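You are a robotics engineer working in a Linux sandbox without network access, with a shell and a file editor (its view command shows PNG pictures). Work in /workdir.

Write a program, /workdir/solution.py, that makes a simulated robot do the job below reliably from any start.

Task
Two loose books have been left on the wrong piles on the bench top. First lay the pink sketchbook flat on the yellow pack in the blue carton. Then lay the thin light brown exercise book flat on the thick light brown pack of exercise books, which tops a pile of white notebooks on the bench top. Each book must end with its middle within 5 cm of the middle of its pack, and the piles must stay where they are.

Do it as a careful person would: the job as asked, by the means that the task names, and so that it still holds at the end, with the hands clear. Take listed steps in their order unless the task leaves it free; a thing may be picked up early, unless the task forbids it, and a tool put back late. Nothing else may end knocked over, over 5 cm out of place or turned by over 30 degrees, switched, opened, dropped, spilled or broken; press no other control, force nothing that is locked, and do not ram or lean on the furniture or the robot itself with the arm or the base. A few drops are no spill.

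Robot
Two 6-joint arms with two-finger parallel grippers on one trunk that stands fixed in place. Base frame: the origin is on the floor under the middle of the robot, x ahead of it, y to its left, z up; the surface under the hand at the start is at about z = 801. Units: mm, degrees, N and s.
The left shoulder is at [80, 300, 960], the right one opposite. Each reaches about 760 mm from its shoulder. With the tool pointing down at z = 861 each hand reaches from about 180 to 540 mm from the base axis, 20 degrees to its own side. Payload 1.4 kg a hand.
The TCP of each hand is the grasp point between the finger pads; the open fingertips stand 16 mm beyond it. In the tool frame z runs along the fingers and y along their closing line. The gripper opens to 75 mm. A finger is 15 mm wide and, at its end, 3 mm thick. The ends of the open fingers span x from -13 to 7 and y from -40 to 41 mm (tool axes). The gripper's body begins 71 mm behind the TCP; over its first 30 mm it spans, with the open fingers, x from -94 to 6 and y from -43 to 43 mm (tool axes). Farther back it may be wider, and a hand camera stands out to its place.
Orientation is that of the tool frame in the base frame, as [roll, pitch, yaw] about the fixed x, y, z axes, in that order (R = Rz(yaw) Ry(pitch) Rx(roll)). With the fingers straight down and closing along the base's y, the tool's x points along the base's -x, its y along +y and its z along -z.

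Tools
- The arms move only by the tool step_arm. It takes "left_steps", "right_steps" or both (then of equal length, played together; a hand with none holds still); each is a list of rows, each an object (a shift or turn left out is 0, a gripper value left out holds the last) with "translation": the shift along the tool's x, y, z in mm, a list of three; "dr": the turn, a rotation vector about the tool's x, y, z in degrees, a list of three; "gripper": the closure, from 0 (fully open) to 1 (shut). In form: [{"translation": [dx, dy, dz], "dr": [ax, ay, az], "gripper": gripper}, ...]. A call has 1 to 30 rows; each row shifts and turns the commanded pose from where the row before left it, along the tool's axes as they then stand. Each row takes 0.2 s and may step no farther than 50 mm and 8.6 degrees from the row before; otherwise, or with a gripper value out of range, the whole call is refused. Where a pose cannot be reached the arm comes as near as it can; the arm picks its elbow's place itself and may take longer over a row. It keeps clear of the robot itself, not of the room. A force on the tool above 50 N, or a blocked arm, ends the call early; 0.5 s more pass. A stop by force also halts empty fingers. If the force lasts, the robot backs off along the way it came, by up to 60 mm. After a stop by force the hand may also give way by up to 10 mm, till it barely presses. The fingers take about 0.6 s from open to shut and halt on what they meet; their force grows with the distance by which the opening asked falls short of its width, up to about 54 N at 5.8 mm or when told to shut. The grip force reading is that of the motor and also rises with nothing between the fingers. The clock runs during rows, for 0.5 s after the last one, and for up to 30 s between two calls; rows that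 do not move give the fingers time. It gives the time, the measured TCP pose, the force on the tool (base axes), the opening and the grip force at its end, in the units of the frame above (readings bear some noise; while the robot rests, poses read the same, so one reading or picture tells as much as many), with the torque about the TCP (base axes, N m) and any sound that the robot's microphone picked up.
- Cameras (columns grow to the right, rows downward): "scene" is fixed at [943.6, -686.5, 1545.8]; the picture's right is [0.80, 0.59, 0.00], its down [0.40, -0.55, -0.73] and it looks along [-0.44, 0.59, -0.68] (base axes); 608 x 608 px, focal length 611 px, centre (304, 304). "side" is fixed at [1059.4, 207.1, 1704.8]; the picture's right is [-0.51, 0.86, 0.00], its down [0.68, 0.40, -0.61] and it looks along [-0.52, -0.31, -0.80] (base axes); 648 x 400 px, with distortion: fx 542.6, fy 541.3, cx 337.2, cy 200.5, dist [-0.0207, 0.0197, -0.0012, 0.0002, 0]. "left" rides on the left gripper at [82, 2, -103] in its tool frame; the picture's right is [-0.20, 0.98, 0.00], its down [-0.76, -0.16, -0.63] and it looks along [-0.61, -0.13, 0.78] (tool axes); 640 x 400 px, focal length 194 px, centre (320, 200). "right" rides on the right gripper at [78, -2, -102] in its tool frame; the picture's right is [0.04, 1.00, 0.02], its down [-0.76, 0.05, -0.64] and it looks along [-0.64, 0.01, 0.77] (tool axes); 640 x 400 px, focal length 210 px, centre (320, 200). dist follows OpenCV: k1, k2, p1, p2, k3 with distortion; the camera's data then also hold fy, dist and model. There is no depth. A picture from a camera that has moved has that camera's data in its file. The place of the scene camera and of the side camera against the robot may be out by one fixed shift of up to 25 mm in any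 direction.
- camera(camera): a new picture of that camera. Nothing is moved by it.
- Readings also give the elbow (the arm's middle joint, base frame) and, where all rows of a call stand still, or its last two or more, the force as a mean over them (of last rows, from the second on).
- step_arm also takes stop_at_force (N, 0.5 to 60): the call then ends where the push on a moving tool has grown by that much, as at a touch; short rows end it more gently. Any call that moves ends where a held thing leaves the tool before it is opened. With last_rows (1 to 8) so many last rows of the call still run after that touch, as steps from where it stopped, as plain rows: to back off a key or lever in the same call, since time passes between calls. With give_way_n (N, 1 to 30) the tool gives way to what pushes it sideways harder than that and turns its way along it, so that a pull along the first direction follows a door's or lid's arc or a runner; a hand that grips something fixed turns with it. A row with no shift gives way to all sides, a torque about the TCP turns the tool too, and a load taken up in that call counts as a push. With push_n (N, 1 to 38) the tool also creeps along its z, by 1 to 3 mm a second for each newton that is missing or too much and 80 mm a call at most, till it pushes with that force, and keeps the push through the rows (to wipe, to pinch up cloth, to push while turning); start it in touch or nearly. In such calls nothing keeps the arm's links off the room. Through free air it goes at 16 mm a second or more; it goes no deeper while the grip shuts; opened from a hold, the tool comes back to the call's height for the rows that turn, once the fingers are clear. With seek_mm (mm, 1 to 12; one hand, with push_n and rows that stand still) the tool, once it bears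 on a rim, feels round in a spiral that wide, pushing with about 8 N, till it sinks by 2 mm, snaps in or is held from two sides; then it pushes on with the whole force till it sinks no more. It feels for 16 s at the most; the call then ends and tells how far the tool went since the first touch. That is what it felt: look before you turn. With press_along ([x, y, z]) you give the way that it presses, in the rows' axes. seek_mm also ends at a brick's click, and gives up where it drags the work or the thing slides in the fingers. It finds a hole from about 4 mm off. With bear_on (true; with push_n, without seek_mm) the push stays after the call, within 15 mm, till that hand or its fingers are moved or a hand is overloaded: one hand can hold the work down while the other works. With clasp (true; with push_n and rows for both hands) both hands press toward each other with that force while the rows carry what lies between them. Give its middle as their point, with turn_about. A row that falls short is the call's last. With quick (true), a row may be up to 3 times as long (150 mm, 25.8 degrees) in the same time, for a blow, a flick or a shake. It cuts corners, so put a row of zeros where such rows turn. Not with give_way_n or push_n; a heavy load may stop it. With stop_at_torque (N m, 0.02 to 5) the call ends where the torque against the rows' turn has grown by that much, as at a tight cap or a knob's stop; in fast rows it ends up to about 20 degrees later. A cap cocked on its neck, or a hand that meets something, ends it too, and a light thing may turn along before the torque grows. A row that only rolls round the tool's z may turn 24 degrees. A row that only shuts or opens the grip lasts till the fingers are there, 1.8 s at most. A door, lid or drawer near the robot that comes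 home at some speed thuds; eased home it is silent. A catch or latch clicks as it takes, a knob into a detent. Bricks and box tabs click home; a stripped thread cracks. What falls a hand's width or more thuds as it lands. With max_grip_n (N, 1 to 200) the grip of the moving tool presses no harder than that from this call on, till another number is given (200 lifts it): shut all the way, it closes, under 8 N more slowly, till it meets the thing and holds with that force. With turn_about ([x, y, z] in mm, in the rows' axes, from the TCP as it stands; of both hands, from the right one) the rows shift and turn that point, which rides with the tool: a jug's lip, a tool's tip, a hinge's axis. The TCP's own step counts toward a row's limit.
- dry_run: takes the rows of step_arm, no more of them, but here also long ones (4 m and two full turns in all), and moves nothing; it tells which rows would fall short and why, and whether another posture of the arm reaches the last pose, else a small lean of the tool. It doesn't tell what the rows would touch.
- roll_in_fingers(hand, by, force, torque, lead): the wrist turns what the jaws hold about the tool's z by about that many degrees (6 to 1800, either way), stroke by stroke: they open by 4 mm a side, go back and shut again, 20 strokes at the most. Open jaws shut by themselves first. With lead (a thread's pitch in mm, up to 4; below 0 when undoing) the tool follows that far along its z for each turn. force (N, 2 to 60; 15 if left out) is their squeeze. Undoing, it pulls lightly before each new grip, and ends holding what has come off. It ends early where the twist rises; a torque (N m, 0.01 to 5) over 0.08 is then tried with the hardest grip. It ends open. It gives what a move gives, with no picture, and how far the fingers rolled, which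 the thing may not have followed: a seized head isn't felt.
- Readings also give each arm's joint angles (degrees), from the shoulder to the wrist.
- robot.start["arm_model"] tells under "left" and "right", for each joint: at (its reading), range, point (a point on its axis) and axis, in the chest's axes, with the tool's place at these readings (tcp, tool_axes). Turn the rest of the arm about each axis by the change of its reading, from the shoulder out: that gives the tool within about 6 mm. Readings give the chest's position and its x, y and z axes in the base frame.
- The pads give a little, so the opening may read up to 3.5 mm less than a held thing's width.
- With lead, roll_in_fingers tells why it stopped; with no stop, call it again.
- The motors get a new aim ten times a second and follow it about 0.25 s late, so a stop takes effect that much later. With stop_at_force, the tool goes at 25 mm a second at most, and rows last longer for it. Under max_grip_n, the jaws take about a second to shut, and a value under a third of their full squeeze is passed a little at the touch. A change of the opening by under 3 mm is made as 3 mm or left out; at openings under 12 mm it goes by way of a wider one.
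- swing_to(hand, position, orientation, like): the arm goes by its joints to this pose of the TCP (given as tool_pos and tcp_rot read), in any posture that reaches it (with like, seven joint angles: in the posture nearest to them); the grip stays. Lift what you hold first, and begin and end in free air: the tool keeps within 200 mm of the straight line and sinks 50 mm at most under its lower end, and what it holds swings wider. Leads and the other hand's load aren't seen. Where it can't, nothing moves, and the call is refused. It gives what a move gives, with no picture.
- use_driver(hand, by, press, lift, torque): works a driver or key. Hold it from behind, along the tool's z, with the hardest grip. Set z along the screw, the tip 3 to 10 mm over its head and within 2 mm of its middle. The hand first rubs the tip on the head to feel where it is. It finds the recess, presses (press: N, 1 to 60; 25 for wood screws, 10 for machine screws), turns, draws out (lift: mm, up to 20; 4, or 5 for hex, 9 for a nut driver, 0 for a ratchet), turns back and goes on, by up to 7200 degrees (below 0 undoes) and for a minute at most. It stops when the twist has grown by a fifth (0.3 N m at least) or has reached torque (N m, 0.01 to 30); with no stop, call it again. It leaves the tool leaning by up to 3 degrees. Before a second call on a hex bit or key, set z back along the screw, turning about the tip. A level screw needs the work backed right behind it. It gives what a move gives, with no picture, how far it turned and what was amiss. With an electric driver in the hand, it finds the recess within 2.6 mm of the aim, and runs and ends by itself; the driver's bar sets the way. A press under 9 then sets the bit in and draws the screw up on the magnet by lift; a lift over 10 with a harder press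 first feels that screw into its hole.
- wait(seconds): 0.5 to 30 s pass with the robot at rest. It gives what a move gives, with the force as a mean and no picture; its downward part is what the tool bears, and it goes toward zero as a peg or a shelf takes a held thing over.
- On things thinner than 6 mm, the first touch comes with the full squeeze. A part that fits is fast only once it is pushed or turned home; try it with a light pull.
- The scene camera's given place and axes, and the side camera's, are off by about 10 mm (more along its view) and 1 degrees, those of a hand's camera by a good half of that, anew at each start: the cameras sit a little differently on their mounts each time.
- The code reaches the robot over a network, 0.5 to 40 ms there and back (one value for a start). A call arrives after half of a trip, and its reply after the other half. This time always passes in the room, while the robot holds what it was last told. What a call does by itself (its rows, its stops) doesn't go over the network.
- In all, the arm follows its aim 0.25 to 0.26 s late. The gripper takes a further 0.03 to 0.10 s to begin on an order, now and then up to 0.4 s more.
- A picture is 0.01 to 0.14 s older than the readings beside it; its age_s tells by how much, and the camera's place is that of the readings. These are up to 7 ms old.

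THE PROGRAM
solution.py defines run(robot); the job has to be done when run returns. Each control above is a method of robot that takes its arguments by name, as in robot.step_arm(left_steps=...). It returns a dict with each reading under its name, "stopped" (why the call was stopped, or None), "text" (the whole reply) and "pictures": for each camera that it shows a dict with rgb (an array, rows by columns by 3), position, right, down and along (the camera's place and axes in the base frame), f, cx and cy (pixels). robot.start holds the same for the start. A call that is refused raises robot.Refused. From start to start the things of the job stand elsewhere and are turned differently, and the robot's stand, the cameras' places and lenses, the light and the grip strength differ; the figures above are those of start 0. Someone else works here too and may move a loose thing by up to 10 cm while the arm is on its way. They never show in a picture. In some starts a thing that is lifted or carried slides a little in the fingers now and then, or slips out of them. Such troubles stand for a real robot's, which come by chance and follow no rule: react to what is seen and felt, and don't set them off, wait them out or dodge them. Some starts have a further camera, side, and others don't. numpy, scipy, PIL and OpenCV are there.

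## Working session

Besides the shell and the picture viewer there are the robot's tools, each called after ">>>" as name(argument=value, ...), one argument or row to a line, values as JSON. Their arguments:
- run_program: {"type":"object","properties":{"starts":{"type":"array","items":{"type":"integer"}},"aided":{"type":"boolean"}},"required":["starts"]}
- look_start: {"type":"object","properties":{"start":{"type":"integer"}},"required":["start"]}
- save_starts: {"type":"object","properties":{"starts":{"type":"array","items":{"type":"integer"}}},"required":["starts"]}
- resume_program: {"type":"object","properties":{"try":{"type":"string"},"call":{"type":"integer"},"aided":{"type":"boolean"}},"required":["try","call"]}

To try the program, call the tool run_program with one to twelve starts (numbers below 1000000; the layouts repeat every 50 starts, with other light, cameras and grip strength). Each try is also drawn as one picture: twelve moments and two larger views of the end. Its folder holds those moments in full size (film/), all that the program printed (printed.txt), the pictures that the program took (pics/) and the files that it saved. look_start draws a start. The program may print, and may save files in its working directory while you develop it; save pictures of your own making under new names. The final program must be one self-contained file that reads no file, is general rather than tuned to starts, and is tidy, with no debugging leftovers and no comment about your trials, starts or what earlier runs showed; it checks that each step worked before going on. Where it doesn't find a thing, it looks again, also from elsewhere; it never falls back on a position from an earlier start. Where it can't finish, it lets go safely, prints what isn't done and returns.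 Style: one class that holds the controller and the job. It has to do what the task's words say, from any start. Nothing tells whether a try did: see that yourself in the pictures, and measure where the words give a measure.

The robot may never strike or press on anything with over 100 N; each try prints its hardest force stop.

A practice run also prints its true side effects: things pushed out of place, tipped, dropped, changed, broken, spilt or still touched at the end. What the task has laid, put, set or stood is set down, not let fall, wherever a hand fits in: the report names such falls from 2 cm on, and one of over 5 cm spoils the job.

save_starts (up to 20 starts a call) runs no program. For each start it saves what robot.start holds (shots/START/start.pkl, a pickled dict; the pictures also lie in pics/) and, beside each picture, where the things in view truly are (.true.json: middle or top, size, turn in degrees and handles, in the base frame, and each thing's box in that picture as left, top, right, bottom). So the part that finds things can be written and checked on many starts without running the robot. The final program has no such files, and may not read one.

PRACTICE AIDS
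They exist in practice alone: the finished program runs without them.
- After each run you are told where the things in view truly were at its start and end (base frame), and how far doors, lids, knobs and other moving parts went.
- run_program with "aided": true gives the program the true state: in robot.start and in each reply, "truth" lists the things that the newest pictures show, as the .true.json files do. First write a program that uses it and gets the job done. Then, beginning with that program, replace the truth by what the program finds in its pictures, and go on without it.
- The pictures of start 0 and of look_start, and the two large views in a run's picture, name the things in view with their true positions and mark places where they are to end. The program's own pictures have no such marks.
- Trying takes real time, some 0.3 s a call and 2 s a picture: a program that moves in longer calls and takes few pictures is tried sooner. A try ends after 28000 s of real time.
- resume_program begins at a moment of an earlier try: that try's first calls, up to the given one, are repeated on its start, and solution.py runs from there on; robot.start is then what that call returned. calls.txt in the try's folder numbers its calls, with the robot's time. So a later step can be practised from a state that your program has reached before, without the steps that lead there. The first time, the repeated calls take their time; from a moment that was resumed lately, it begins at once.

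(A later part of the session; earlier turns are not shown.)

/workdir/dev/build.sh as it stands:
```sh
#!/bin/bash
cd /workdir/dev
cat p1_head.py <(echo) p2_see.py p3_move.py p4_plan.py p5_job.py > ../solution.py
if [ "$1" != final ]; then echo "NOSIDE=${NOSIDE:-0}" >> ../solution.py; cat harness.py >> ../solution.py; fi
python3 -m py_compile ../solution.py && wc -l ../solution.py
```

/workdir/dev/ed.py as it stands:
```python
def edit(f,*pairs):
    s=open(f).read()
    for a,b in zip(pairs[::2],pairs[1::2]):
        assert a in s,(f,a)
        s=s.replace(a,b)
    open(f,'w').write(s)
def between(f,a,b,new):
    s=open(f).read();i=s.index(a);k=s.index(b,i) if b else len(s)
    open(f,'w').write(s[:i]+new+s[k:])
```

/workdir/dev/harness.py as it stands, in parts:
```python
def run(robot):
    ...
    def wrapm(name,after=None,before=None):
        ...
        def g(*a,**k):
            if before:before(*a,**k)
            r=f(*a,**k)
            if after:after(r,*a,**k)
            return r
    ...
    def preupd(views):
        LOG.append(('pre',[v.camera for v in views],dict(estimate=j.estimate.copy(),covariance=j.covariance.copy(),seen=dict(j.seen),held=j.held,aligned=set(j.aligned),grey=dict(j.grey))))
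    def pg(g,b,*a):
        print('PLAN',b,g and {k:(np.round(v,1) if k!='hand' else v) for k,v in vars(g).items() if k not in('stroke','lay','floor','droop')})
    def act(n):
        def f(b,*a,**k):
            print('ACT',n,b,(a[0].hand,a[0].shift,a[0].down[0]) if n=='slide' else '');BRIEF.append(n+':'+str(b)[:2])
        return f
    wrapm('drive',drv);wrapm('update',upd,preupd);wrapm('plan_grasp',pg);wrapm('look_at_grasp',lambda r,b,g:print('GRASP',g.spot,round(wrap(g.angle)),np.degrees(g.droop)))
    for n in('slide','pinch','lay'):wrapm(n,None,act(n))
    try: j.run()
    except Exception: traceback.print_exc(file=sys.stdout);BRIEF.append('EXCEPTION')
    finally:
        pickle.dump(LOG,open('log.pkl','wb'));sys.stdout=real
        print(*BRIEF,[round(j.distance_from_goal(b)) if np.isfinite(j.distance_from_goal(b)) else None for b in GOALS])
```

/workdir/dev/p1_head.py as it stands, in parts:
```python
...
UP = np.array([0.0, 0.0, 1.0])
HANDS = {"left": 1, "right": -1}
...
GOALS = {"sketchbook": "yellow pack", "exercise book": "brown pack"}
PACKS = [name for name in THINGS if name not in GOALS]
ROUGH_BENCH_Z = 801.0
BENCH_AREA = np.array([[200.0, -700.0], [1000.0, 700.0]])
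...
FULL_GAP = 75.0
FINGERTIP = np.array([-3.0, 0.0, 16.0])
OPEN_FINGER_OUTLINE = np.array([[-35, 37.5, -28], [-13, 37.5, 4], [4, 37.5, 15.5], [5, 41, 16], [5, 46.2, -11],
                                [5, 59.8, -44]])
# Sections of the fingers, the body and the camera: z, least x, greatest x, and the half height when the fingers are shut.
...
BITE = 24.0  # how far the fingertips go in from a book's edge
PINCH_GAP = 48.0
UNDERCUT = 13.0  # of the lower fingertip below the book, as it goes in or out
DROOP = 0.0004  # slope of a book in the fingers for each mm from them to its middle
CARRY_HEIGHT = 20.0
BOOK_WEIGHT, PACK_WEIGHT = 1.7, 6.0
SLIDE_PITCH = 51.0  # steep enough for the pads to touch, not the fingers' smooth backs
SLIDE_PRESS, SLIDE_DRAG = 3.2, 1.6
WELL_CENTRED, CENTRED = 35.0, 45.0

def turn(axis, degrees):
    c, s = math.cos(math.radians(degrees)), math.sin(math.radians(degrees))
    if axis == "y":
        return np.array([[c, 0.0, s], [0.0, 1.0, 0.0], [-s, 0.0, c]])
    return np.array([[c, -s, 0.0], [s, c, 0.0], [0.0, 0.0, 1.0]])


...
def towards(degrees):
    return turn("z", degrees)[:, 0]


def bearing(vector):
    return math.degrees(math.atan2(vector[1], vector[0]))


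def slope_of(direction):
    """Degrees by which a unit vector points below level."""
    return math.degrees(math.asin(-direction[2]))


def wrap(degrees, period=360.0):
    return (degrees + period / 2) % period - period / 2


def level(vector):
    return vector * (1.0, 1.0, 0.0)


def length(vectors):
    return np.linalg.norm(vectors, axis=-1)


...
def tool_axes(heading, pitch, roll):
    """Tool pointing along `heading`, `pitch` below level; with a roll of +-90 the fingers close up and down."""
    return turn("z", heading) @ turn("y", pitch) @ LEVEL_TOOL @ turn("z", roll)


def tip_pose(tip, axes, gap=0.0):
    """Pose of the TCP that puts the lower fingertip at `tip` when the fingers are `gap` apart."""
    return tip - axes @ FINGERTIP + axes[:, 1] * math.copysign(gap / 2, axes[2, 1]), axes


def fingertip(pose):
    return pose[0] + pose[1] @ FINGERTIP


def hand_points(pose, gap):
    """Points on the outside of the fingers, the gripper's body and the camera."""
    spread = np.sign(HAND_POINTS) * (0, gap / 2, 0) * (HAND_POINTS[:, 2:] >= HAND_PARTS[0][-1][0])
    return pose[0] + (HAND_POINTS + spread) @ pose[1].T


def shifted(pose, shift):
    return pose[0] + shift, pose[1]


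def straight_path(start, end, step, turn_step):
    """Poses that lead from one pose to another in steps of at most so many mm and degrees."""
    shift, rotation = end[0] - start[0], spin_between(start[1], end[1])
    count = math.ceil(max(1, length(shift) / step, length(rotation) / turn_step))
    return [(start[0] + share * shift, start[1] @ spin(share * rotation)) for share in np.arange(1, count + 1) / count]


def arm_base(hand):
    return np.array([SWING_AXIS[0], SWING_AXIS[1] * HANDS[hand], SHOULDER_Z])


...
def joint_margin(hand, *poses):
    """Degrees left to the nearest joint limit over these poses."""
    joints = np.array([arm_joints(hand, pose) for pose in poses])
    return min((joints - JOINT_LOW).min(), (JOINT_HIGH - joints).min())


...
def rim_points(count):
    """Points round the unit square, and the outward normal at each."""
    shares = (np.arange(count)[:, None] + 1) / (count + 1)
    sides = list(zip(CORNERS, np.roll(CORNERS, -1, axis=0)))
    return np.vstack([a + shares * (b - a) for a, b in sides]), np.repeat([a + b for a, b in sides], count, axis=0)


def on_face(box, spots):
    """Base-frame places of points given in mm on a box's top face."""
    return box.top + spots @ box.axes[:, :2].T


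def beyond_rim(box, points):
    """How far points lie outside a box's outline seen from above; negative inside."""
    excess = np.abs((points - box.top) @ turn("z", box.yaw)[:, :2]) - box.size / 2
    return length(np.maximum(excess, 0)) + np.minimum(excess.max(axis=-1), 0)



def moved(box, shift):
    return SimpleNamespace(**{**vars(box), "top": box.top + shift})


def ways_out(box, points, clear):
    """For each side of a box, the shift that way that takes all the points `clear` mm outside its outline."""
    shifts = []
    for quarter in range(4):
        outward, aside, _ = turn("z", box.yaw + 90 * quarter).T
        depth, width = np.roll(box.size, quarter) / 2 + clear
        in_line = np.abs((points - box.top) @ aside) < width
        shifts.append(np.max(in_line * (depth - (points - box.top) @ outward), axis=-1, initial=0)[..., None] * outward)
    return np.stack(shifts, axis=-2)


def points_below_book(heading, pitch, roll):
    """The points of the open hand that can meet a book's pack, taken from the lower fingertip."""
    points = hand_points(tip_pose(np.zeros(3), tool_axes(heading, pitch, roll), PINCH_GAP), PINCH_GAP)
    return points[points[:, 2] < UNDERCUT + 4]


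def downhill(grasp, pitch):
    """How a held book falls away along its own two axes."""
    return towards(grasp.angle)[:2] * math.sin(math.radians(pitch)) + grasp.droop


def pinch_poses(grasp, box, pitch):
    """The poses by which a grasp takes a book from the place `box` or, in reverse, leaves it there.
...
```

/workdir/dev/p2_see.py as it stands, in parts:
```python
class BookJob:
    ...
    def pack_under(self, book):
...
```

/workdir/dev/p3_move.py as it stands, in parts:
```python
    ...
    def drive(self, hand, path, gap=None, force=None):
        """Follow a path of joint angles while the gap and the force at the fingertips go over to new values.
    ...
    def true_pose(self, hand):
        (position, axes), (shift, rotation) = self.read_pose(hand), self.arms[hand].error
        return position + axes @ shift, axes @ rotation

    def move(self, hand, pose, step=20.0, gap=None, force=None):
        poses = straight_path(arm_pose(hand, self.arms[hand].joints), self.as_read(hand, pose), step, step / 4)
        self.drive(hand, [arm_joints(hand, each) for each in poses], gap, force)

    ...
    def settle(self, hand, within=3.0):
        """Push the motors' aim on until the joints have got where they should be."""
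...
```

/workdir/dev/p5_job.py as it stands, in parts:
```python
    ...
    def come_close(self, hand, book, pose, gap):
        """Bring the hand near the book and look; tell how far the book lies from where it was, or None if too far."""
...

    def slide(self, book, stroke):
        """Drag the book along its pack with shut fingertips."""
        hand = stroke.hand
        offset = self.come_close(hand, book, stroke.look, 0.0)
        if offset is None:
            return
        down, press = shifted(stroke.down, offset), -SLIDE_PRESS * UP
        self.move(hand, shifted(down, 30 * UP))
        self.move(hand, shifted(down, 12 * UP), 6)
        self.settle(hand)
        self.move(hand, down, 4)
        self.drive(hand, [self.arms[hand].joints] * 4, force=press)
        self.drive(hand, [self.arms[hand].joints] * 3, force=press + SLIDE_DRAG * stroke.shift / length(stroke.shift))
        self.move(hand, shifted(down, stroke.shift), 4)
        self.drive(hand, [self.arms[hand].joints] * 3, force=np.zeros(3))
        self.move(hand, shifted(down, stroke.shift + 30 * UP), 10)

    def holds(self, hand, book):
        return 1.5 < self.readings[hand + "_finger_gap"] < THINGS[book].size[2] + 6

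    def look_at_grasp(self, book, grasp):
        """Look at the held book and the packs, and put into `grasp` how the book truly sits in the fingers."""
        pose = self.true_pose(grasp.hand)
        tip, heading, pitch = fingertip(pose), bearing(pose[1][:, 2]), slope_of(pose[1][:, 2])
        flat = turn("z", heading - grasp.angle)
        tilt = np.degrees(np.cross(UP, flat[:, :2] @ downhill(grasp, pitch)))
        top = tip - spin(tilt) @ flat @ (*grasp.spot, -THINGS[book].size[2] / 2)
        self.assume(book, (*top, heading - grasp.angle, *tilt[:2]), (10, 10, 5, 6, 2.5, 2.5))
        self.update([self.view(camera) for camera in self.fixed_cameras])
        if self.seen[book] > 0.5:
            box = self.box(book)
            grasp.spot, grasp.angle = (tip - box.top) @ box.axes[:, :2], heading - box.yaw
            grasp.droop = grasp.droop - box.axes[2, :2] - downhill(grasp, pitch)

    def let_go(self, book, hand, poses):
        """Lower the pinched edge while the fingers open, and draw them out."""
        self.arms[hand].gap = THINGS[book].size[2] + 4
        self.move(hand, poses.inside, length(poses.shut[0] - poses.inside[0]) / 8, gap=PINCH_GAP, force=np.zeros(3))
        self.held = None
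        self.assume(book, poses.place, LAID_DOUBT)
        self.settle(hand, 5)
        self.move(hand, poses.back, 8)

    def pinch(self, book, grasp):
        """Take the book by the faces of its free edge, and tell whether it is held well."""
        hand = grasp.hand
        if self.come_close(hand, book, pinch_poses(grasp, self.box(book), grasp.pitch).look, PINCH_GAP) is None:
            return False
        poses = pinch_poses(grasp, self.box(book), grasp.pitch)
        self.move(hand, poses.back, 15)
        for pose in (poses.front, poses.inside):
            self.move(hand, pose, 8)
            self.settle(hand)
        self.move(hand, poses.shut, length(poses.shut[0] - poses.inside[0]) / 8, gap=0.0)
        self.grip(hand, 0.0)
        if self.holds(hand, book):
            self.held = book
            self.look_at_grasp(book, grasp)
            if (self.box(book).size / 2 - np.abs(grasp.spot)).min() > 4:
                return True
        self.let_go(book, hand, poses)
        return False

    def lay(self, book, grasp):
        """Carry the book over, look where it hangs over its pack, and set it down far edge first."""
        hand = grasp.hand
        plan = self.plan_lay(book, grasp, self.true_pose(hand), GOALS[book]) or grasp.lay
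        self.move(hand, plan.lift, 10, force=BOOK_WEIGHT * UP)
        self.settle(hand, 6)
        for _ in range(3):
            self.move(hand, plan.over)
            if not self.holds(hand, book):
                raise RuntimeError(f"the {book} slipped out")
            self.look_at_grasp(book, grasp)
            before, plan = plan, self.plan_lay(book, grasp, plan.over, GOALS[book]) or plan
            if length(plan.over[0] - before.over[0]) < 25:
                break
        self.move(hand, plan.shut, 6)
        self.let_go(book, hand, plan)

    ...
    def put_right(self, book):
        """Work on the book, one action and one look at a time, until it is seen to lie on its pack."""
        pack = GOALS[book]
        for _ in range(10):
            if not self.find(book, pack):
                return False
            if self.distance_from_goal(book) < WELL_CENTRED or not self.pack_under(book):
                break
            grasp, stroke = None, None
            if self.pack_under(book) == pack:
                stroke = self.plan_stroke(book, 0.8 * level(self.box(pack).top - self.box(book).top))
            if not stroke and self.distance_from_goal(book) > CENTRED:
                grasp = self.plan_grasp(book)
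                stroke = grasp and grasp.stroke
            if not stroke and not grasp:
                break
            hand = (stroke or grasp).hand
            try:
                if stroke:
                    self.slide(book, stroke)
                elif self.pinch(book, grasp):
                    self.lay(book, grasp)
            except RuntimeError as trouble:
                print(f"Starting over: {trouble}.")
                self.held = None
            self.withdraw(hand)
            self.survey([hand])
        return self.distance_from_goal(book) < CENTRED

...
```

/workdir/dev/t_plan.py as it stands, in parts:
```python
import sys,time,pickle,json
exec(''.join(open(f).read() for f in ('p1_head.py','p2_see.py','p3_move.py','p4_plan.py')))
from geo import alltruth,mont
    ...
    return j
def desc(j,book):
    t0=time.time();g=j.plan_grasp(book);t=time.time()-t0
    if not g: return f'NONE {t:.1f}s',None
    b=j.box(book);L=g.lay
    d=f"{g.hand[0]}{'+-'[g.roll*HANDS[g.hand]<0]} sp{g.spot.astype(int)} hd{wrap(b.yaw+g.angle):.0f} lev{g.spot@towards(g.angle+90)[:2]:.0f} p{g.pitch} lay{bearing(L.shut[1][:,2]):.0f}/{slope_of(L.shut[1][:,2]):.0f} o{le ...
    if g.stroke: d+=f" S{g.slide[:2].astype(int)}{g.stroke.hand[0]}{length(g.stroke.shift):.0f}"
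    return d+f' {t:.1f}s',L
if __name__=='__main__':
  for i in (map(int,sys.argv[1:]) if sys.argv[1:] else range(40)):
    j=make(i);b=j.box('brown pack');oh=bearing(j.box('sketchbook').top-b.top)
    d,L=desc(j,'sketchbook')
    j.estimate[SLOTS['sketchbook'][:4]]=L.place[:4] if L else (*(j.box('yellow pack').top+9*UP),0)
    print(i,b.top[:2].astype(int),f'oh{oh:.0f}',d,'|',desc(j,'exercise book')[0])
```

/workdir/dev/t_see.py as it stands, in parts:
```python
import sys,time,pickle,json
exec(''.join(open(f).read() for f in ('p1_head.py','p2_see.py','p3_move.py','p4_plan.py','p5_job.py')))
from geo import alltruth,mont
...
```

View /workdir/dev/m.png

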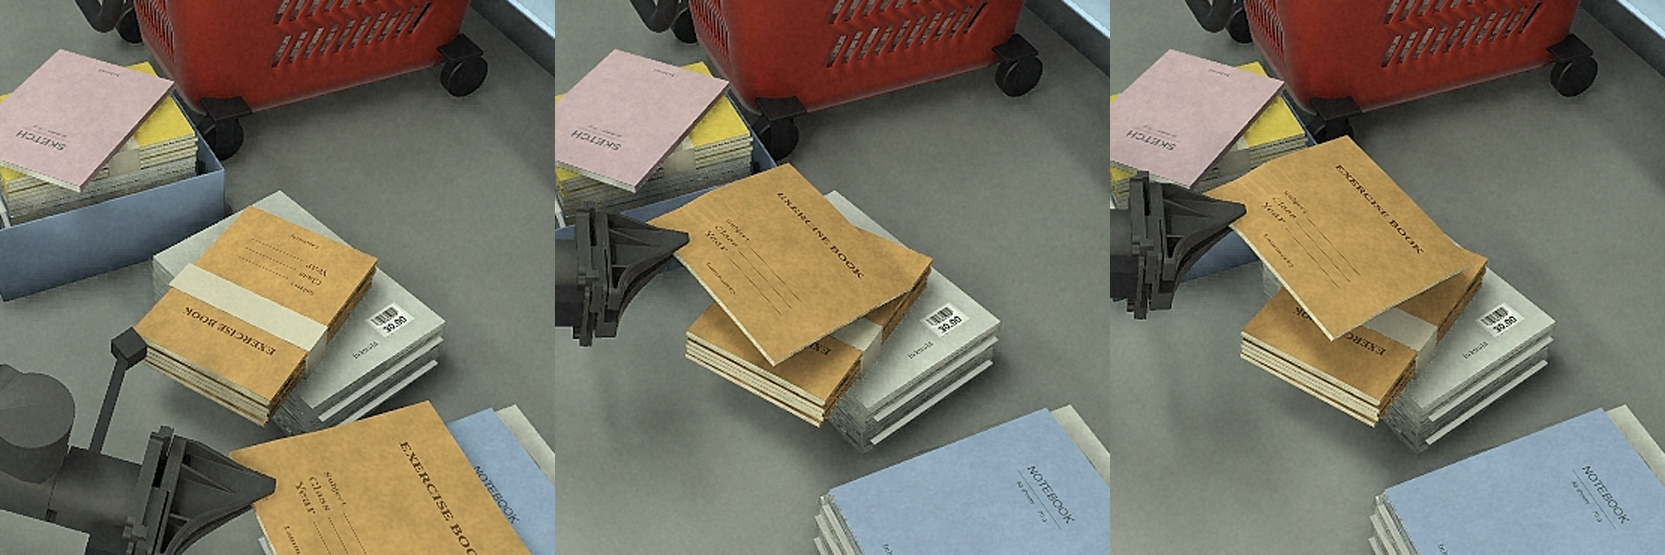

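```bash
cd /workdir/dev && cp -r . ../dev_v2 2>/dev/null
cat > p4_plan.py <<'E'

    # ---- planning ----

    def clearance(self, poses, gap, ignore=()):
        """Least distance of the hand from the things, and from the wider piles and the carton under the packs."""
        points = np.vstack([hand_points(pose, gap) for pose in poses])
        least = np.inf
        for name in self.seen:
            box = self.box(name)
            aside, above = beyond_rim(box, points), points[:, 2] - box.top[2]
            if name not in ignore:
                least = min(least, np.maximum(aside, above).min())
            if name in PACKS:
                least = min(least, np.maximum(aside - 42, above + 40).min())
        return least

    def can_pinch(self, book, hand, poses):
        return (joint_margin(hand, poses.inside, poses.back, poses.shut, poses.look) > 5
                and self.clearance([poses.back, poses.front, poses.inside], PINCH_GAP, [book]) > 2)

    def grasps(self, book, box):
        """Ways to pinch the book at the place `box` where it stands out over its pack, the best first."""
        pack, goal = self.box(self.pack_under(book)), self.box(GOALS[book])
        entries, normals = rim_points(23)
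        angles = [angle for angle in range(0, 360, 10) if abs(wrap(box.yaw + angle)) < 75]
        found = []
        for angle, roll, pitch in itertools.product(angles, (90, -90), (10, 17, 24, 31)):
            heading = wrap(box.yaw + angle)
            ahead, aside = turn("z", angle)[:2, :2].T
            spots = entries * box.size + BITE * ahead
            insets = (box.size / 2 - np.abs(spots)).min(axis=1)
            usable = (normals @ ahead < -0.5) & (insets > 10) & (beyond_rim(pack, on_face(box, spots)) > 0)
            spots, insets = spots[usable], insets[usable]
            tips, droops = on_face(box, spots), droop(book, spots)
            low = tips[:, None] + points_below_book(heading, pitch, roll)
            room = beyond_rim(pack, low).min(axis=1)
            offsets = length(ways_out(goal, low + goal.top - box.top, FINGER_ROOM)).min(axis=1)
            costs = (0.12 * np.abs(spots @ aside) + 150 * length(droops) + 1.2 * np.maximum(18 - insets, 0)
                     + 0.7 * pitch + 0.5 * np.maximum(9 - room, 0) ** 2)
            for k, hand in itertools.product(np.flatnonzero(room > 2.5), HANDS):
                bend = abs(heading - bearing(tips[k] - arm_base(hand)))
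                if bend < 60:
                    cost = costs[k] + 0.15 * bend + 2 * (roll * HANDS[hand] < 0) + 0.03 * length(tips[k] - arm_base(hand))
                    found.append(SimpleNamespace(cost=cost, promise=cost + offset_cost(offsets[k]), hand=hand, roll=roll,
                                                 spot=spots[k], angle=angle, pitch=pitch, droop=droops[k], floor=pack.top[2]))
        return sorted(found, key=lambda grasp: grasp.promise)

    def plan_lay(self, book, grasp, start, pack):
        """The poses that carry the pinched book from `start` and set it down on the pack, or None.

        The lower finger has to come down beside the pack, or it would drag the book along as it leaves."""
        hand, box, goal = grasp.hand, self.box(book), self.box(pack)
        direct, present = bearing(goal.top - arm_base(hand)), bearing(start[1][:, 2])
        higher = [other for other in map(self.box, set(self.seen) - {book}) if other.top[2] > goal.top[2] + 3]
        obstacles = np.vstack([self.box("yellow pack").top + BASKET_HANDLE,
                               *(on_face(other, rim_points(9)[0] * other.size) for other in higher)])
        ways = []
        for pitch, heading in itertools.product((6, 12, 19, 26), present + np.arange(-90, 91, 10)):
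            axes = turn("z", heading - grasp.angle)
            low = goal.top + axes[:, :2] @ grasp.spot + points_below_book(heading, pitch, grasp.roll)
            offsets = ways_out(goal, low, FINGER_ROOM)
            for offset in offsets[beyond_rim(goal, goal.top + offsets) < -28]:
                place = placed(box, goal.top + offset + UP * box.thickness, heading - grasp.angle)
                cost = (0.6 * pitch + 0.1 * abs(heading - present) + 0.05 * abs(heading - direct)
                        + offset_cost(length(offset)) + 0.3 * max(25 - beyond_rim(place, obstacles).min(), 0))
                ways.append((cost, pitch, place))
        for cost, pitch, place in sorted(ways, key=lambda way: way[0]):
            plan = pinch_poses(grasp, place, pitch)
            if not self.can_pinch(book, hand, plan):
                continue
            plan.cost, plan.over = cost, shifted(plan.shut, CARRY_HEIGHT * UP - 20 * level(plan.shut[1][:, 2]))
            height = fingertip(plan.over)[2] + max(grasp.floor - goal.top[2], 0)
            plan.lift = tip_pose(level(fingertip(start)) + height * UP, tool_axes(present, pitch, grasp.roll))
            path = [plan.lift, *straight_path(plan.lift, plan.over, 40, 15)]
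            if joint_margin(hand, *path) > 5 and self.clearance(path, box.thickness, [book]) > 6:
                return plan
        return None

    def plan_grasp(self, book, box):
        """The best grasp that takes the book from the place `box` to its pack, or None."""
        tried, found = set(), []
        for grasp in self.grasps(book, box):
            kind = (grasp.hand, grasp.roll, grasp.angle // 20, *np.round(grasp.spot / 30))
            if kind in tried:
                continue
            poses = pinch_poses(grasp, box, grasp.pitch)
            if self.can_pinch(book, grasp.hand, poses):
                tried.add(kind)
                grasp.lay = self.plan_lay(book, grasp, poses.shut, GOALS[book])
                if grasp.lay:
                    grasp.cost += grasp.lay.cost
                    found.append(grasp)
                if len(found) == 5:
                    break
        return min(found, key=lambda grasp: grasp.cost, default=None)

    def plan_stroke(self, book, spot, normal, distance):
        """How to push the book's edge in at `spot`, and where that leaves the book; else None.

        One finger rests on the book and so holds the other at the height of its edge, clear of the pack."""
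        box, pack = self.box(book), self.pack_under(book)
        edge, inward = on_face(box, spot), -box.axes[:, :2] @ normal
        place, below = pushed(box, edge, distance * inward), self.box(pack)
        shift = (distance + PUSH_RUN_UP) * inward
        rests = edge + (PUSH_GAP - PUSH_RUN_UP) * inward + np.outer((0, 1), shift)
        loads = PUSH_PRESS * (rests - below.top) + BOOK_WEIGHT * ([box.top, place.top] - below.top)
        forward = -loads[:, 0].min() / (PUSH_PRESS + BOOK_WEIGHT + PACK_WEIGHT)
        if forward > TIPPING_LOAD or beyond_rim(below, rests).max() > -5 or beyond_rim(below, place.top) > -25:
            return None
        options = []
        for hand, pitch, skew in itertools.product(HANDS, (36, 28, 20), (0, -12, 12, -24, 24)):
            direct = bearing(edge - arm_base(hand))
            bend = wrap(bearing(inward) + 90 - direct, 180) + skew
            roll = math.degrees(box.thickness / 2 / PUSH_GAP / math.cos(math.radians(pitch)))
            axes = tool_axes(direct + bend, pitch, math.copysign(roll, inward @ towards(direct + bend + 90)))
            down = rests[0] - PUSH_GAP / 2 * inward - box.thickness / 4 * UP - axes @ FINGERTIP_CORNER, axes
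            cost = 0.5 * abs(skew) + 0.5 * (36 - pitch) + 0.1 * abs(bend) + 0.2 * distance + max(forward - 5, 0)
            options.append(SimpleNamespace(cost=cost, hand=hand, down=down, shift=shift, place=place,
                                           look=shifted(down, 90 * UP - 40 * level(axes[:, 2]))))
        for stroke in sorted(options, key=lambda stroke: stroke.cost):
            poses = [shifted(stroke.down, 5 * UP), shifted(stroke.down, 5 * UP + shift), stroke.look]
            if joint_margin(stroke.hand, *poses) > 10 and self.clearance(poses, PUSH_GAP, [book]) > 5:
                return stroke
        return None

    def plan_push(self, book):
        """The best stroke that brings the book to its goal or lets it be pinched, or None."""
        box, goal, found = self.box(book), self.box(GOALS[book]), []
        for normal, share, distance in itertools.product(rim_points(1)[1], (-0.36, -0.18, 0, 0.18, 0.36), (25, 40, 55)):
            stroke = self.plan_stroke(book, (normal / 2 + share * normal[::-1]) * box.size, normal, distance)
            if not stroke:
                continue
            miss = length(level(stroke.place.top - goal.top))
            grasp = self.plan_grasp(book, stroke.place)
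            stroke.cost += miss if miss < WELL_CENTRED else grasp.cost if grasp else np.inf
            found.append(stroke)
        return min((stroke for stroke in found if stroke.cost < np.inf), key=lambda stroke: stroke.cost, default=None)
E
python3 - <<'E'
from ed import *
edit('p1_head.py',
'''SLIDE_PITCH = 51.0  # steep enough for the pads to touch, not the fingers' smooth backs
SLIDE_PRESS, SLIDE_DRAG = 3.2, 1.6
''','''FINGER_ROOM = 14.0  # between the lower finger and the pack, as a book is set down
PUSH_GAP, PUSH_RUN_UP = 42.0, 13.0
PUSH_PRESS, PUSH_FORCE = 3.0, 2.0
TIPPING_LOAD = 14.0  # a pack may stand out over the front of its pile: the load stays within this of its middle
''',
'DROOP = 0.0004  # slope of a book in the fingers for each mm from them to its middle\n','',
'CARRY_HEIGHT = 20.0','CARRY_HEIGHT = 25.0',
'FINGERTIP = np.array([-3.0, 0.0, 16.0])\n','FINGERTIP = np.array([-3.0, 0.0, 16.0])\nFINGERTIP_CORNER = np.array([5.0, 0.0, 16.0])\n',
'ROUGH_BENCH_Z =','''SAG = {"sketchbook": 0.04, "exercise book": 0.3}  # slope of a book that is held 100 mm from its middle
BASKET_HANDLE = np.array([75.0, 90.0, 0.0])  # about where it hangs, from the middle of the yellow pack
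ROUGH_BENCH_Z =''')
between('p1_head.py','\ndef moved(','def ways_out','''def placed(box, top, yaw):
    return SimpleNamespace(top=top, yaw=yaw, axes=turn("z", yaw), size=box.size, thickness=box.thickness)


def pushed(box, point, shift):
    """Where a box comes to lie when a finger takes this point of it along by `shift`."""
    lever = level(point - box.top)
    degrees = math.degrees(np.cross(lever, shift)[2] / (lever @ lever + box.size @ box.size / 6))
    return placed(box, box.top + lever + shift - turn("z", degrees) @ lever, box.yaw + degrees)


def offset_cost(offset):
    return 0.3 * offset + 1.5 * max(offset - 26, 0)


''')
edit('p1_head.py','def downhill(','''def droop(book, spots):
    """How a book that is pinched at these spots sags along its own two axes."""
    return -SAG[book] * spots / 100 * (length(spots)[..., None] / 100) ** 3


def downhill(''')
between('p5_job.py','    def slide(','    def holds(','''    def push(self, book, stroke):
        """Push the book along its pack by its edge."""
        hand = stroke.hand
        offset = self.come_close(hand, book, stroke.look, PUSH_GAP)
        if offset is None:
            return
        down, press = shifted(stroke.down, offset), -PUSH_PRESS * UP
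        self.move(hand, shifted(down, 35 * UP))
        self.move(hand, shifted(down, 16 * UP), 6)
        self.settle(hand)
        self.move(hand, down, 4)
        self.drive(hand, [self.arms[hand].joints] * 4, force=press)
        self.move(hand, shifted(down, stroke.shift), 4, force=press + PUSH_FORCE * stroke.shift / length(stroke.shift))
        self.drive(hand, [self.arms[hand].joints] * 3, force=np.zeros(3))
        self.move(hand, shifted(down, 0.8 * stroke.shift + 35 * UP), 8)

''')
edit('p5_job.py','''            grasp.droop = grasp.droop - box.axes[2, :2] - downhill(grasp, pitch)
''','''            if hanging:
                grasp.droop = grasp.droop - box.axes[2, :2] - downhill(grasp, pitch)
''','def look_at_grasp(self, book, grasp):','def look_at_grasp(self, book, grasp, hanging=True):',
'''        self.settle(hand, 5)
''','',
'''            self.look_at_grasp(book, grasp)
            if (self''','''            self.look_at_grasp(book, grasp, hanging=False)
            if (self''')
between('p5_job.py','        plan = self.plan_lay(book, grasp, self.true','        self.move(hand, plan.shut, 6)','''        plan = self.plan_lay(book, grasp, self.true_pose(hand), GOALS[book]) or grasp.lay
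        for stage, step, near in (("lift", 10, 8), ("over", 20, 25)):
            for _ in range(3):
                pose = getattr(plan, stage)
                self.move(hand, pose, step, force=BOOK_WEIGHT * UP)
                self.settle(hand, 8)
                if not self.holds(hand, book):
                    raise RuntimeError(f"the {book} slipped out")
                self.look_at_grasp(book, grasp)
                plan = self.plan_lay(book, grasp, pose, GOALS[book]) or plan
                if length(fingertip(getattr(plan, stage)) - fingertip(pose)) < near:
                    break
''')
between('p5_job.py','            grasp, stroke = None, None','            hand = (stroke','''            grasp = self.plan_grasp(book, self.box(book))
            stroke = None if grasp and grasp.cost < 70 else self.plan_push(book)
            if grasp and stroke and grasp.cost < stroke.cost + 5:
                stroke = None
            if not stroke and not grasp:
                break
''')
edit('p5_job.py','self.slide(','self.push(')
edit('harness.py',"n=='slide'","n=='push'","('slide','pinch','lay')","('push','pinch','lay')","wrapm('plan_grasp',pg);","","lambda r,b,g:print('GRASP'","lambda r,b,g,**k:print('GRASP'",
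"            print('ACT',n,b,(a[0].hand,a[0].shift,a[0].down[0]) if n=='push' else '');","            n=='pinch' and pg(a[0],b);print('ACT',n,b,(a[0].hand,a[0].shift,a[0].down[0],round(bearing(a[0].down[1][:,2])),round(slope_of(a[0].down[1][:,2])),a[0].place.top,round(a[0].place.yaw)) if n=='push' else '');")
between('t_plan.py','def desc','if __name__','''def desc(j,book):
    t0=time.time();b=j.box(book);g=j.plan_grasp(book,b);d=''
    s=None if g and g.cost<70 else j.plan_push(book)
    if s and (not g or g.cost>s.cost+5):
        d=f"[{g.cost if g else -1:.0f}>{s.cost:.0f} {s.hand[0]} {bearing(s.shift):.0f}/{length(s.shift)-PUSH_RUN_UP:.0f} sk{wrap(bearing(s.down[1][:,2])-bearing(s.shift)+90,180):.0f} p{slope_of(s.down[1][:,2]):.0f} r{s.place.yaw-b.yaw:.0f}] "
        b=s.place;g=j.plan_grasp(book,b)
    t=time.time()-t0
    if not g: return f'NONE {t:.1f}s',None
    L=g.lay
    d+=f"{g.cost:.0f} {g.hand[0]}{'+-'[g.roll*HANDS[g.hand]<0]} {g.spot.astype(int)} hd{wrap(b.yaw+g.angle):.0f} lv{g.spot@towards(g.angle+90)[:2]:.0f} p{g.pitch} lay{bearing(L.shut[1][:,2]):.0f}/{slope_of(L.shut[1][:,2]):.0f} o{length(level(L.place[:3]-j.box(GOALS[book]).top)):.0f}"
    return d+f' {t:.0f}s',L
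''')
E
time python3 t_plan.py
```

```text
0 [ 696 -133] oh117 57 l+ [ 51 -79] hd6 lv69 p10 lay-44/6 o0 1s | 46 r+ [  0 -69] hd0 lv-0 p10 lay10/6 o21 0s
1 [694 -46] oh134 48 l+ [ 56 -76] hd-6 lv22 p10 lay4/6 o26 0s | 49 r+ [ 18 -69] hd10 lv-6 p10 lay20/6 o20 0s
2 [645  -1] oh48 [-1>58 r 127/25 sk-12 p36 r-5] 47 l- [56 76] hd-18 lv-22 p10 lay-18/6 o25 2s | 56 r+ [-25 -69] hd-17 lv14 p10 lay-17/6 o27 0s
3 [657  -7] oh124 56 l+ [ 51 -79] hd13 lv69 p10 lay-37/6 o1 1s | 45 r+ [  7 -69] hd2 lv-8 p10 lay12/6 o21 0s
4 [684 106] oh-114 42 r+ [-16 -77] hd35 lv-11 p10 lay55/6 o17 0s | 59 r+ [-19 -69] hd7 lv31 p10 lay7/6 o25 0s
5 [657 133] oh152 43 l- [ 50 -79] hd-8 lv-4 p10 lay-8/6 o26 0s | 52 r+ [ 33 -69] hd10 lv-21 p10 lay30/6 o15 0s
6 [666 125] oh-12 [-1>62 l -113/40 sk0 p36 r5] 52 l- [-56  79] hd12 lv-10 p10 lay-8/6 o22 2s | 59 r+ [ 48 -72] hd26 lv-6 p10 lay46/6 o9 0s
7 [677 -64] oh180 41 r+ [ 44 -79] hd20 lv1 p10 lay70/6 o3 0s | 76 r+ [ 63 -72] hd25 lv-19 p10 lay45/6 o5 1s
8 [673 -78] oh103 81 r+ [ 52 -83] hd21 lv96 p24 lay81/6 o28 2s | 44 r+ [  0 -69] hd2 lv-0 p10 lay2/6 o20 0s
9 [612  17] oh-34 [-1>78 r -45/25 sk0 p36 r-2] 73 r- [-56 -82] hd3 lv-99 p31 lay3/12 o0 1s | 49 r+ [ 25 -69] hd13 lv-14 p10 lay33/6 o16 0s
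10 [642 200] oh-23 [-1>61 l -125/40 sk12 p36 r5] 45 l+ [-56  79] hd-0 lv-10 p10 lay-10/6 o22 1s | 52 r+ [ 37 -70] hd19 lv-11 p10 lay39/6 o12 0s
11 [643 -73] oh74 NONE 1.1s | 47 r+ [-10 -69] hd-12 lv-1 p10 lay-12/6 o23 0s
12 [641 -16] oh-75 42 r+ [-56 -76] hd43 lv-22 p10 lay63/6 o0 0s | 44 r+ [  0 -69] hd0 lv-0 p10 lay0/6 o20 0s
13 [625 159] oh-79 40 r+ [-56 -76] hd40 lv-22 p10 lay60/6 o1 0s | 46 r+ [ 10 -69] hd15 lv1 p10 lay15/6 o23 0s
14 [652 171] oh38 [-1>67 r 118/25 sk0 p20 r-5] 53 l- [56 79] hd-7 lv10 p24 lay3/6 o22 2s | 84 l+ [-48 -72] hd-23 lv6 p10 lay27/6 o32 1s
15 [ 695 -157] oh112 57 l+ [ 51 -79] hd1 lv69 p10 lay-39/6 o2 0s | 46 r+ [  0 -69] hd-1 lv-0 p10 lay9/6 o20 0s
16 [672 -54] oh-22 [-1>98 r -33/25 sk0 p36 r0] 90 r- [-59 -85] hd7 lv-100 p24 lay7/12 o4 1s | 56 r+ [ 33 -69] hd14 lv-21 p10 lay24/6 o19 0s
17 [627  45] oh-66 59 r+ [-51 -79] hd24 lv-69 p10 lay34/6 o1 0s | 44 r+ [  0 -69] hd0 lv-0 p10 lay10/6 o20 0s
18 [708  16] oh91 75 l- [ 52 -83] hd10 lv96 p31 lay-10/6 o3 1s | 46 r+ [ 10 -69] hd3 lv1 p10 lay3/6 o22 0s
19 [701 -21] oh52 [-1>64 r 131/25 sk-12 p28 r-5] 48 l+ [56 79] hd6 lv10 p10 lay6/6 o22 1s | 58 r+ [-34 -69] hd10 lv46 p10 lay10/6 o24 0s
20 [689 -16] oh63 [-1>68 r 142/25 sk-24 p28 r-5] 46 r+ [56 79] hd17 lv10 p10 lay77/6 o0 2s | 53 r+ [-25 -69] hd-7 lv14 p10 lay-7/6 o23 0s
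21 [614 -42] oh23 [-1>67 r -78/55 sk0 p36 r7] 54 r+ [-58  76] hd29 lv-44 p10 lay49/6 o0 4s | 80 r+ [-55 -72] hd-31 lv12 p10 lay19/6 o28 1s
22 [690  14] oh47 [-1>58 r 127/25 sk-0 p28 r-5] 48 l+ [56 79] hd2 lv10 p10 lay12/6 o22 1s | 62 r+ [-45 -69] hd5 lv45 p10 lay5/6 o21 0s
23 [660  49] oh13 [-1>55 l -88/40 sk0 p36 r5] 45 r+ [-56  79] hd37 lv-10 p10 lay37/6 o21 2s | [83>76 r -93/25 sk0 p36 r-2] 64 r+ [75 -4] hd35 lv-54 p10 lay35/6 o22 1s
24 [670 -25] oh33 [-1>57 r 111/25 sk-0 p36 r-3] 52 l+ [50 79] hd-12 lv4 p10 lay8/6 o25 2s | 67 r+ [-49 -69] hd13 lv61 p10 lay3/6 o20 0s
25 [661 -92] oh-8 [-1>59 l -108/55 sk0 p28 r11] 43 r+ [-44  79] hd23 lv1 p10 lay73/6 o2 1s | 67 r+ [ 52 -70] hd16 lv-25 p10 lay46/6 o6 0s
26 [652 126] oh127 57 l+ [ 52 -83] hd6 lv60 p10 lay46/6 o27 0s | 45 r+ [ 10 -69] hd13 lv1 p10 lay23/6 o19 0s
27 [622 137] oh6 [-1>53 l -94/40 sk0 p36 r5] 44 r+ [-56  79] hd31 lv-10 p10 lay61/6 o0 2s | [84>68 r -97/25 sk0 p36 r-2] 55 r+ [ 69 -11] hd51 lv-25 p10 lay51/6 o25 1s
28 [610 -59] oh-127 40 r+ [ 12 -76] hd43 lv-13 p10 lay53/6 o20 0s | 80 r+ [-25 -69] hd-15 lv14 p17 lay-5/26 o30 1s
29 [684 -10] oh-123 43 r+ [-50 -79] hd16 lv4 p10 lay86/6 o1 0s | 57 r+ [-34 -69] hd13 lv46 p10 lay13/6 o23 0s
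30 [713  85] oh-175 45 r+ [ 44 -79] hd24 lv1 p10 lay74/6 o7 0s | 70 r+ [ 55 -72] hd33 lv-12 p10 lay53/6 o9 1s
31 [565 -62] oh-24 [-1>58 l -126/40 sk12 p36 r5] 43 r+ [-56  76] hd19 lv22 p10 lay9/6 o25 2s | 55 r+ [ 40 -72] hd24 lv1 p10 lay54/6 o6 0s
32 [ 621 -102] oh56 [-1>57 r 135/25 sk-12 p36 r-3] 44 r+ [56 79] hd12 lv10 p10 lay82/6 o0 2s | 55 r+ [-25 -69] hd-14 lv14 p17 lay-14/6 o23 0s
33 [547   2] oh166 44 r+ [ 56 -76] hd25 lv22 p10 lay25/6 o26 0s | 54 r+ [ 33 -72] hd35 lv7 p10 lay55/6 o13 0s
34 [658  82] oh-136 43 r+ [ 41 -77] hd52 lv-13 p10 lay62/6 o12 0s | 73 r+ [-41 -69] hd10 lv53 p10 lay20/6 o32 1s
35 [665   4] oh27 [-1>54 r 106/25 sk-0 p36 r-3] 49 l+ [56 79] hd-17 lv10 p17 lay-7/6 o22 2s | 82 r+ [-48 -69] hd-17 lv36 p10 lay-7/6 o33 1s
36 [782 -25] oh130 55 l+ [ 54 -79] hd-1 lv42 p10 lay19/6 o26 0s | 49 r+ [  7 -69] hd4 lv-8 p10 lay14/6 o22 0s
37 [674  76] oh57 [-1>63 r 136/25 sk-12 p28 r-5] 47 l- [56 76] hd-9 lv-22 p10 lay-9/6 o25 2s | 55 r+ [-26 -69] hd11 lv38 p10 lay1/6 o22 0s
38 [637  19] oh11 [-1>54 l -90/40 sk0 p36 r5] 45 r+ [-56  79] hd35 lv-10 p10 lay65/6 o1 3s | 67 r+ [ 10 -69] hd7 lv1 p10 lay57/6 o35 0s
39 [626 -70] oh134 51 r+ [ 56 -76] hd-7 lv22 p10 lay3/6 o26 0s | 52 r+ [ 25 -72] hd23 lv14 p10 lay43/6 o13 0s
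real	0m57.750s
user	0m57.646s
sys	0m0.171s
```

```bash
cd /workdir/dev && python3 - <<'E'
from ed import *
edit('p4_plan.py','(0, -12, 12, -24, 24)','range(-48, 49, 12)',
'''            roll = math.degrees(box.thickness / 2 / PUSH_GAP / math.cos(math.radians(pitch)))
''','''            gap = PUSH_GAP / math.cos(math.radians(skew))
            roll = math.degrees(box.thickness / 2 / gap / math.cos(math.radians(pitch)))
''','hand=hand, down=down,','hand=hand, gap=gap, down=down,','self.clearance(poses, PUSH_GAP, [book])','self.clearance(poses, stroke.gap, [book])',
' + max(forward - 5, 0)',' + max(forward - 5, 0) + 5 * (10 - box.thickness)')
edit('p5_job.py','stroke.look, PUSH_GAP','stroke.look, stroke.gap','stroke.cost + 5','stroke.cost')
edit('t_plan.py','s.cost+5','s.cost')
E
python3 t_plan.py 8 9 11 16 18 20 23; ./build.sh
```

```text
8 [673 -78] oh103 81 r+ [ 52 -83] hd21 lv96 p24 lay81/6 o28 2s | 44 r+ [  0 -69] hd2 lv-0 p10 lay2/6 o20 0s
9 [612  17] oh-34 [-1>79 l -135/40 sk36 p36 r8] 47 r+ [-56  76] hd13 lv22 p10 lay13/6 o26 2s | 49 r+ [ 25 -69] hd13 lv-14 p10 lay33/6 o16 0s
11 [643 -73] oh74 [-1>70 r 153/25 sk-36 p36 r-5] 41 r+ [56 79] hd28 lv10 p10 lay78/6 o0 2s | 47 r+ [-10 -69] hd-12 lv-1 p10 lay-12/6 o23 0s
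16 [672 -54] oh-22 [-1>103 r -33/25 sk0 p36 r0] 90 r- [-59 -85] hd7 lv-100 p24 lay7/12 o4 1s | 56 r+ [ 33 -69] hd14 lv-21 p10 lay24/6 o19 0s
18 [708  16] oh91 75 l- [ 52 -83] hd10 lv96 p31 lay-10/6 o3 1s | 46 r+ [ 10 -69] hd3 lv1 p10 lay3/6 o22 0s
20 [689 -16] oh63 [-1>73 r 142/25 sk-24 p28 r-5] 46 r+ [56 79] hd17 lv10 p10 lay77/6 o0 2s | 53 r+ [-25 -69] hd-7 lv14 p10 lay-7/6 o23 0s
23 [660  49] oh13 [-1>60 l -88/40 sk0 p36 r5] 45 r+ [-56  79] hd37 lv-10 p10 lay37/6 o21 3s | 83 l- [-59 -74] hd-43 lv-2 p10 lay-3/6 o24 1s
1069 ../solution.py
```

>>> run_program(
  starts=[22,11,6,7],
  aided=true,
)

```text
start 22: the program ran to its end; ended at 115 s after 93 calls; force stops 0; side effects: none; picture: runs/013_start22/film.png
truly, at the start (base frame, mm): sketchbook middle [721.0, 47.0, 913.0], turned 127.0 degrees; small notebook pack of five middle [594.0, 286.0, 931.0], turned -86.0 degrees; exercise book middle [701.0, -254.0, 901.0], turned -85.0 degrees; exercise book pack of six middle [690.0, 14.0, 888.0], turned 127.0 degrees; small notebook pack of five middle [594.0, 286.0, 897.0], turned -87.0 degrees; display carton middle [591.0, 284.0, 849.0], turned -85.0 degrees; small notebook pack of five middle [596.0, 286.0, 859.0], turned -86.0 degrees; small notebook pack of five middle [593.0, 284.0, 821.0], turned 91.0 degrees; small notebook pack of five middle [746.0, -250.0, 883.0], turned -85.0 degrees; notebook pack of five middle [766.0, -248.0, 851.0], turned -85.0 degrees; notebook pack of five middle [766.0, -248.0, 816.0], turned -85.0 degrees; bench basket pull handle middle [652.0, 485.0, 1024.0], turned to -0.0 degrees (shut 0.0, open 140.0)
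truly, at the end (base frame, mm): sketchbook middle [575.0, 283.0, 950.0], turned 133.0 degrees; small notebook pack of five middle [594.0, 286.0, 931.0], turned -86.0 degrees; exercise book middle [684.0, 27.0, 911.0], turned -96.0 degrees; exercise book pack of six middle [695.0, 13.0, 888.0], turned 128.0 degrees; small notebook pack of five middle [594.0, 286.0, 897.0], turned -87.0 degrees; small notebook pack of five middle [596.0, 286.0, 859.0], turned -86.0 degrees; display carton middle [591.0, 284.0, 849.0], turned -85.0 degrees; small notebook pack of five middle [593.0, 284.0, 821.0], turned 91.0 degrees
truly, parts that move: bench basket pull handle turns from 0 (shut) to 140 (open) degrees: -0 at the start, -0 to -0 on the way, -0 at the end; bench basket front left wheel turns from 0 (shut) to 360 (open) degrees: 0 at the start, 0 to 0 on the way, 0 at the end; bench basket front handle turns from 0 (shut) to 92 (open) degrees: -0 at the start, -0 to -0 on the way, -0 at the end
push:sk pinch:sk lay:sk pinch:ex lay:ex [18, 19]

start 11: the program ran to its end; ended at 110 s after 88 calls; force stops 0; side effects: none; picture: runs/013_start11/film.png
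truly, at the start (base frame, mm): sketchbook middle [656.0, -29.0, 910.0], turned 153.0 degrees; small notebook pack of five middle [556.0, 210.0, 929.0], turned 80.0 degrees; exercise book middle [613.0, -332.0, 899.0], turned -92.0 degrees; exercise book pack of six middle [643.0, -73.0, 886.0], turned 153.0 degrees; small notebook pack of five middle [658.0, -334.0, 881.0], turned -92.0 degrees; small notebook pack of five middle [553.0, 211.0, 857.0], turned 80.0 degrees; small notebook pack of five middle [556.0, 210.0, 895.0], turned 79.0 degrees; notebook pack of five middle [678.0, -335.0, 848.0], turned -92.0 degrees; display carton middle [571.0, 215.0, 850.0], turned -92.0 degrees; small notebook pack of five middle [570.0, 202.0, 819.0], turned -96.0 degrees; notebook pack of five middle [678.0, -335.0, 813.0], turned -92.0 degrees; notebook pack of five middle [684.0, -63.0, 848.0], turned -4.0 degrees; notebook pack of five middle [684.0, -63.0, 813.0], turned -4.0 degrees; bench basket pull handle middle [657.0, 407.0, 1022.0], turned to -0.0 degrees (shut 0.0, open 140.0); rubber stamp middle [587.0, -659.0, 835.0], turned -94.0 degrees; marker pen middle [718.0, -597.0, 805.0], turned -97.0 degrees
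truly, at the end (base frame, mm): sketchbook middle [560.0, 210.0, 948.0], turned -156.0 degrees; small notebook pack of five middle [556.0, 210.0, 929.0], turned 80.0 degrees; exercise book middle [620.0, -58.0, 909.0], turned -92.0 degrees; exercise book pack of six middle [643.0, -73.0, 886.0], turned 153.0 degrees; small notebook pack of five middle [556.0, 210.0, 895.0], turned 79.0 degrees; small notebook pack of five middle [553.0, 211.0, 857.0], turned 80.0 degrees; display carton middle [571.0, 215.0, 850.0], turned -92.0 degrees; bench basket pull handle middle [657.0, 407.0, 1022.0], turned to -0.0 degrees (shut 0.0, open 140.0); small notebook pack of five middle [570.0, 202.0, 819.0], turned -96.0 degrees
truly, parts that move: bench basket pull handle turns from 0 (shut) to 140 (open) degrees: -0 at the start, -0 to -0 on the way, -0 at the end; bench basket front handle turns from 0 (shut) to 92 (open) degrees: -0 at the start, -0 to -0 on the way, -0 at the end; bench basket front left wheel turns from 0 (shut) to 360 (open) degrees: 0 at the start, 0 to 0 on the way, 0 at the end
push:sk pinch:sk lay:sk pinch:ex lay:ex [4, 27]

start 6: the program ran to its end; ended at 114 s after 92 calls; force stops 0; side effects: none; picture: runs/013_start6/film.png
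truly, at the start (base frame, mm): sketchbook middle [710.0, 116.0, 919.0], turned 67.0 degrees; small notebook pack of five middle [609.0, 408.0, 937.0], turned 81.0 degrees; exercise book middle [632.0, -141.0, 907.0], turned -94.0 degrees; exercise book pack of six middle [666.0, 125.0, 894.0], turned 67.0 degrees; rubber stamp middle [622.0, -405.0, 843.0], turned -108.0 degrees; small notebook pack of five middle [606.0, 409.0, 865.0], turned 81.0 degrees; small notebook pack of five middle [677.0, -145.0, 889.0], turned -94.0 degrees; small notebook pack of five middle [609.0, 408.0, 903.0], turned 80.0 degrees; display carton middle [607.0, 407.0, 856.0], turned -94.0 degrees; notebook pack of five middle [697.0, -146.0, 857.0], turned -94.0 degrees; notebook pack of five middle [697.0, -146.0, 822.0], turned -94.0 degrees; marker pen middle [738.0, -406.0, 813.0], turned -70.0 degrees; ink pad middle [739.0, -596.0, 812.0], turned -76.0 degrees
truly, at the end (base frame, mm): sketchbook middle [615.0, 408.0, 956.0], turned 131.0 degrees; small notebook pack of five middle [609.0, 408.0, 937.0], turned 81.0 degrees; exercise book middle [663.0, 114.0, 917.0], turned -66.0 degrees; exercise book pack of six middle [666.0, 125.0, 894.0], turned 67.0 degrees; small notebook pack of five middle [609.0, 408.0, 903.0], turned 80.0 degrees; small notebook pack of five middle [606.0, 409.0, 865.0], turned 81.0 degrees
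truly, parts that move: bench basket pull handle turns from 0 (shut) to 140 (open) degrees: -0 at the start, -0 to -0 on the way, -0 at the end; bench basket front handle turns from 0 (shut) to 92 (open) degrees: -0 at the start, -0 to -0 on the way, -0 at the end
push:sk pinch:sk lay:sk pinch:ex lay:ex [5, 11]

start 7: the program ran to its end; ended at 88 s after 69 calls; force stops 0; side effects: none; picture: runs/013_start7/film.png
truly, at the start (base frame, mm): sketchbook middle [631.0, -64.0, 912.0], turned -100.0 degrees; small notebook pack of five middle [595.0, 220.0, 930.0], turned -96.0 degrees; exercise book middle [613.0, -342.0, 900.0], turned -95.0 degrees; exercise book pack of six middle [677.0, -64.0, 887.0], turned -100.0 degrees; small notebook pack of five middle [658.0, -346.0, 882.0], turned -95.0 degrees; notebook pack of five middle [678.0, -348.0, 850.0], turned -95.0 degrees; notebook pack of five middle [678.0, -348.0, 815.0], turned -95.0 degrees; small notebook pack of five middle [595.0, 220.0, 896.0], turned -97.0 degrees; small notebook pack of five middle [598.0, 219.0, 858.0], turned -96.0 degrees; display carton middle [598.0, 207.0, 852.0], turned -95.0 degrees; notebook pack of five middle [711.0, -58.0, 850.0], turned 2.0 degrees; notebook pack of five middle [711.0, -58.0, 815.0], turned 2.0 degrees; rubber stamp middle [673.0, -600.0, 836.0], turned -113.0 degrees; bench basket pull handle middle [693.0, 394.0, 1023.0], turned to -0.0 degrees (shut 0.0, open 140.0)
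truly, at the end (base frame, mm): sketchbook middle [591.0, 209.0, 949.0], turned -41.0 degrees; small notebook pack of five middle [595.0, 220.0, 930.0], turned -96.0 degrees; exercise book middle [676.0, -79.0, 910.0], turned -77.0 degrees; exercise book pack of six middle [677.0, -64.0, 887.0], turned -100.0 degrees; small notebook pack of five middle [595.0, 220.0, 896.0], turned -97.0 degrees; small notebook pack of five middle [598.0, 219.0, 858.0], turned -96.0 degrees
truly, parts that move: bench basket pull handle turns from 0 (shut) to 140 (open) degrees: -0 at the start, -0 to -0 on the way, -0 at the end; bench basket front handle turns from 0 (shut) to 92 (open) degrees: -0 at the start, -0 to -0 on the way, -0 at the end; bench basket front left wheel turns from 0 (shut) to 360 (open) degrees: 0 at the start, 0 to 0 on the way, 0 at the end; scanner power switch turns from -9 (shut) to 9 (open) degrees: 9 at the start, 9 to 9 on the way, 9 at the end
pinch:sk lay:sk pinch:ex lay:ex [10, 16]
```

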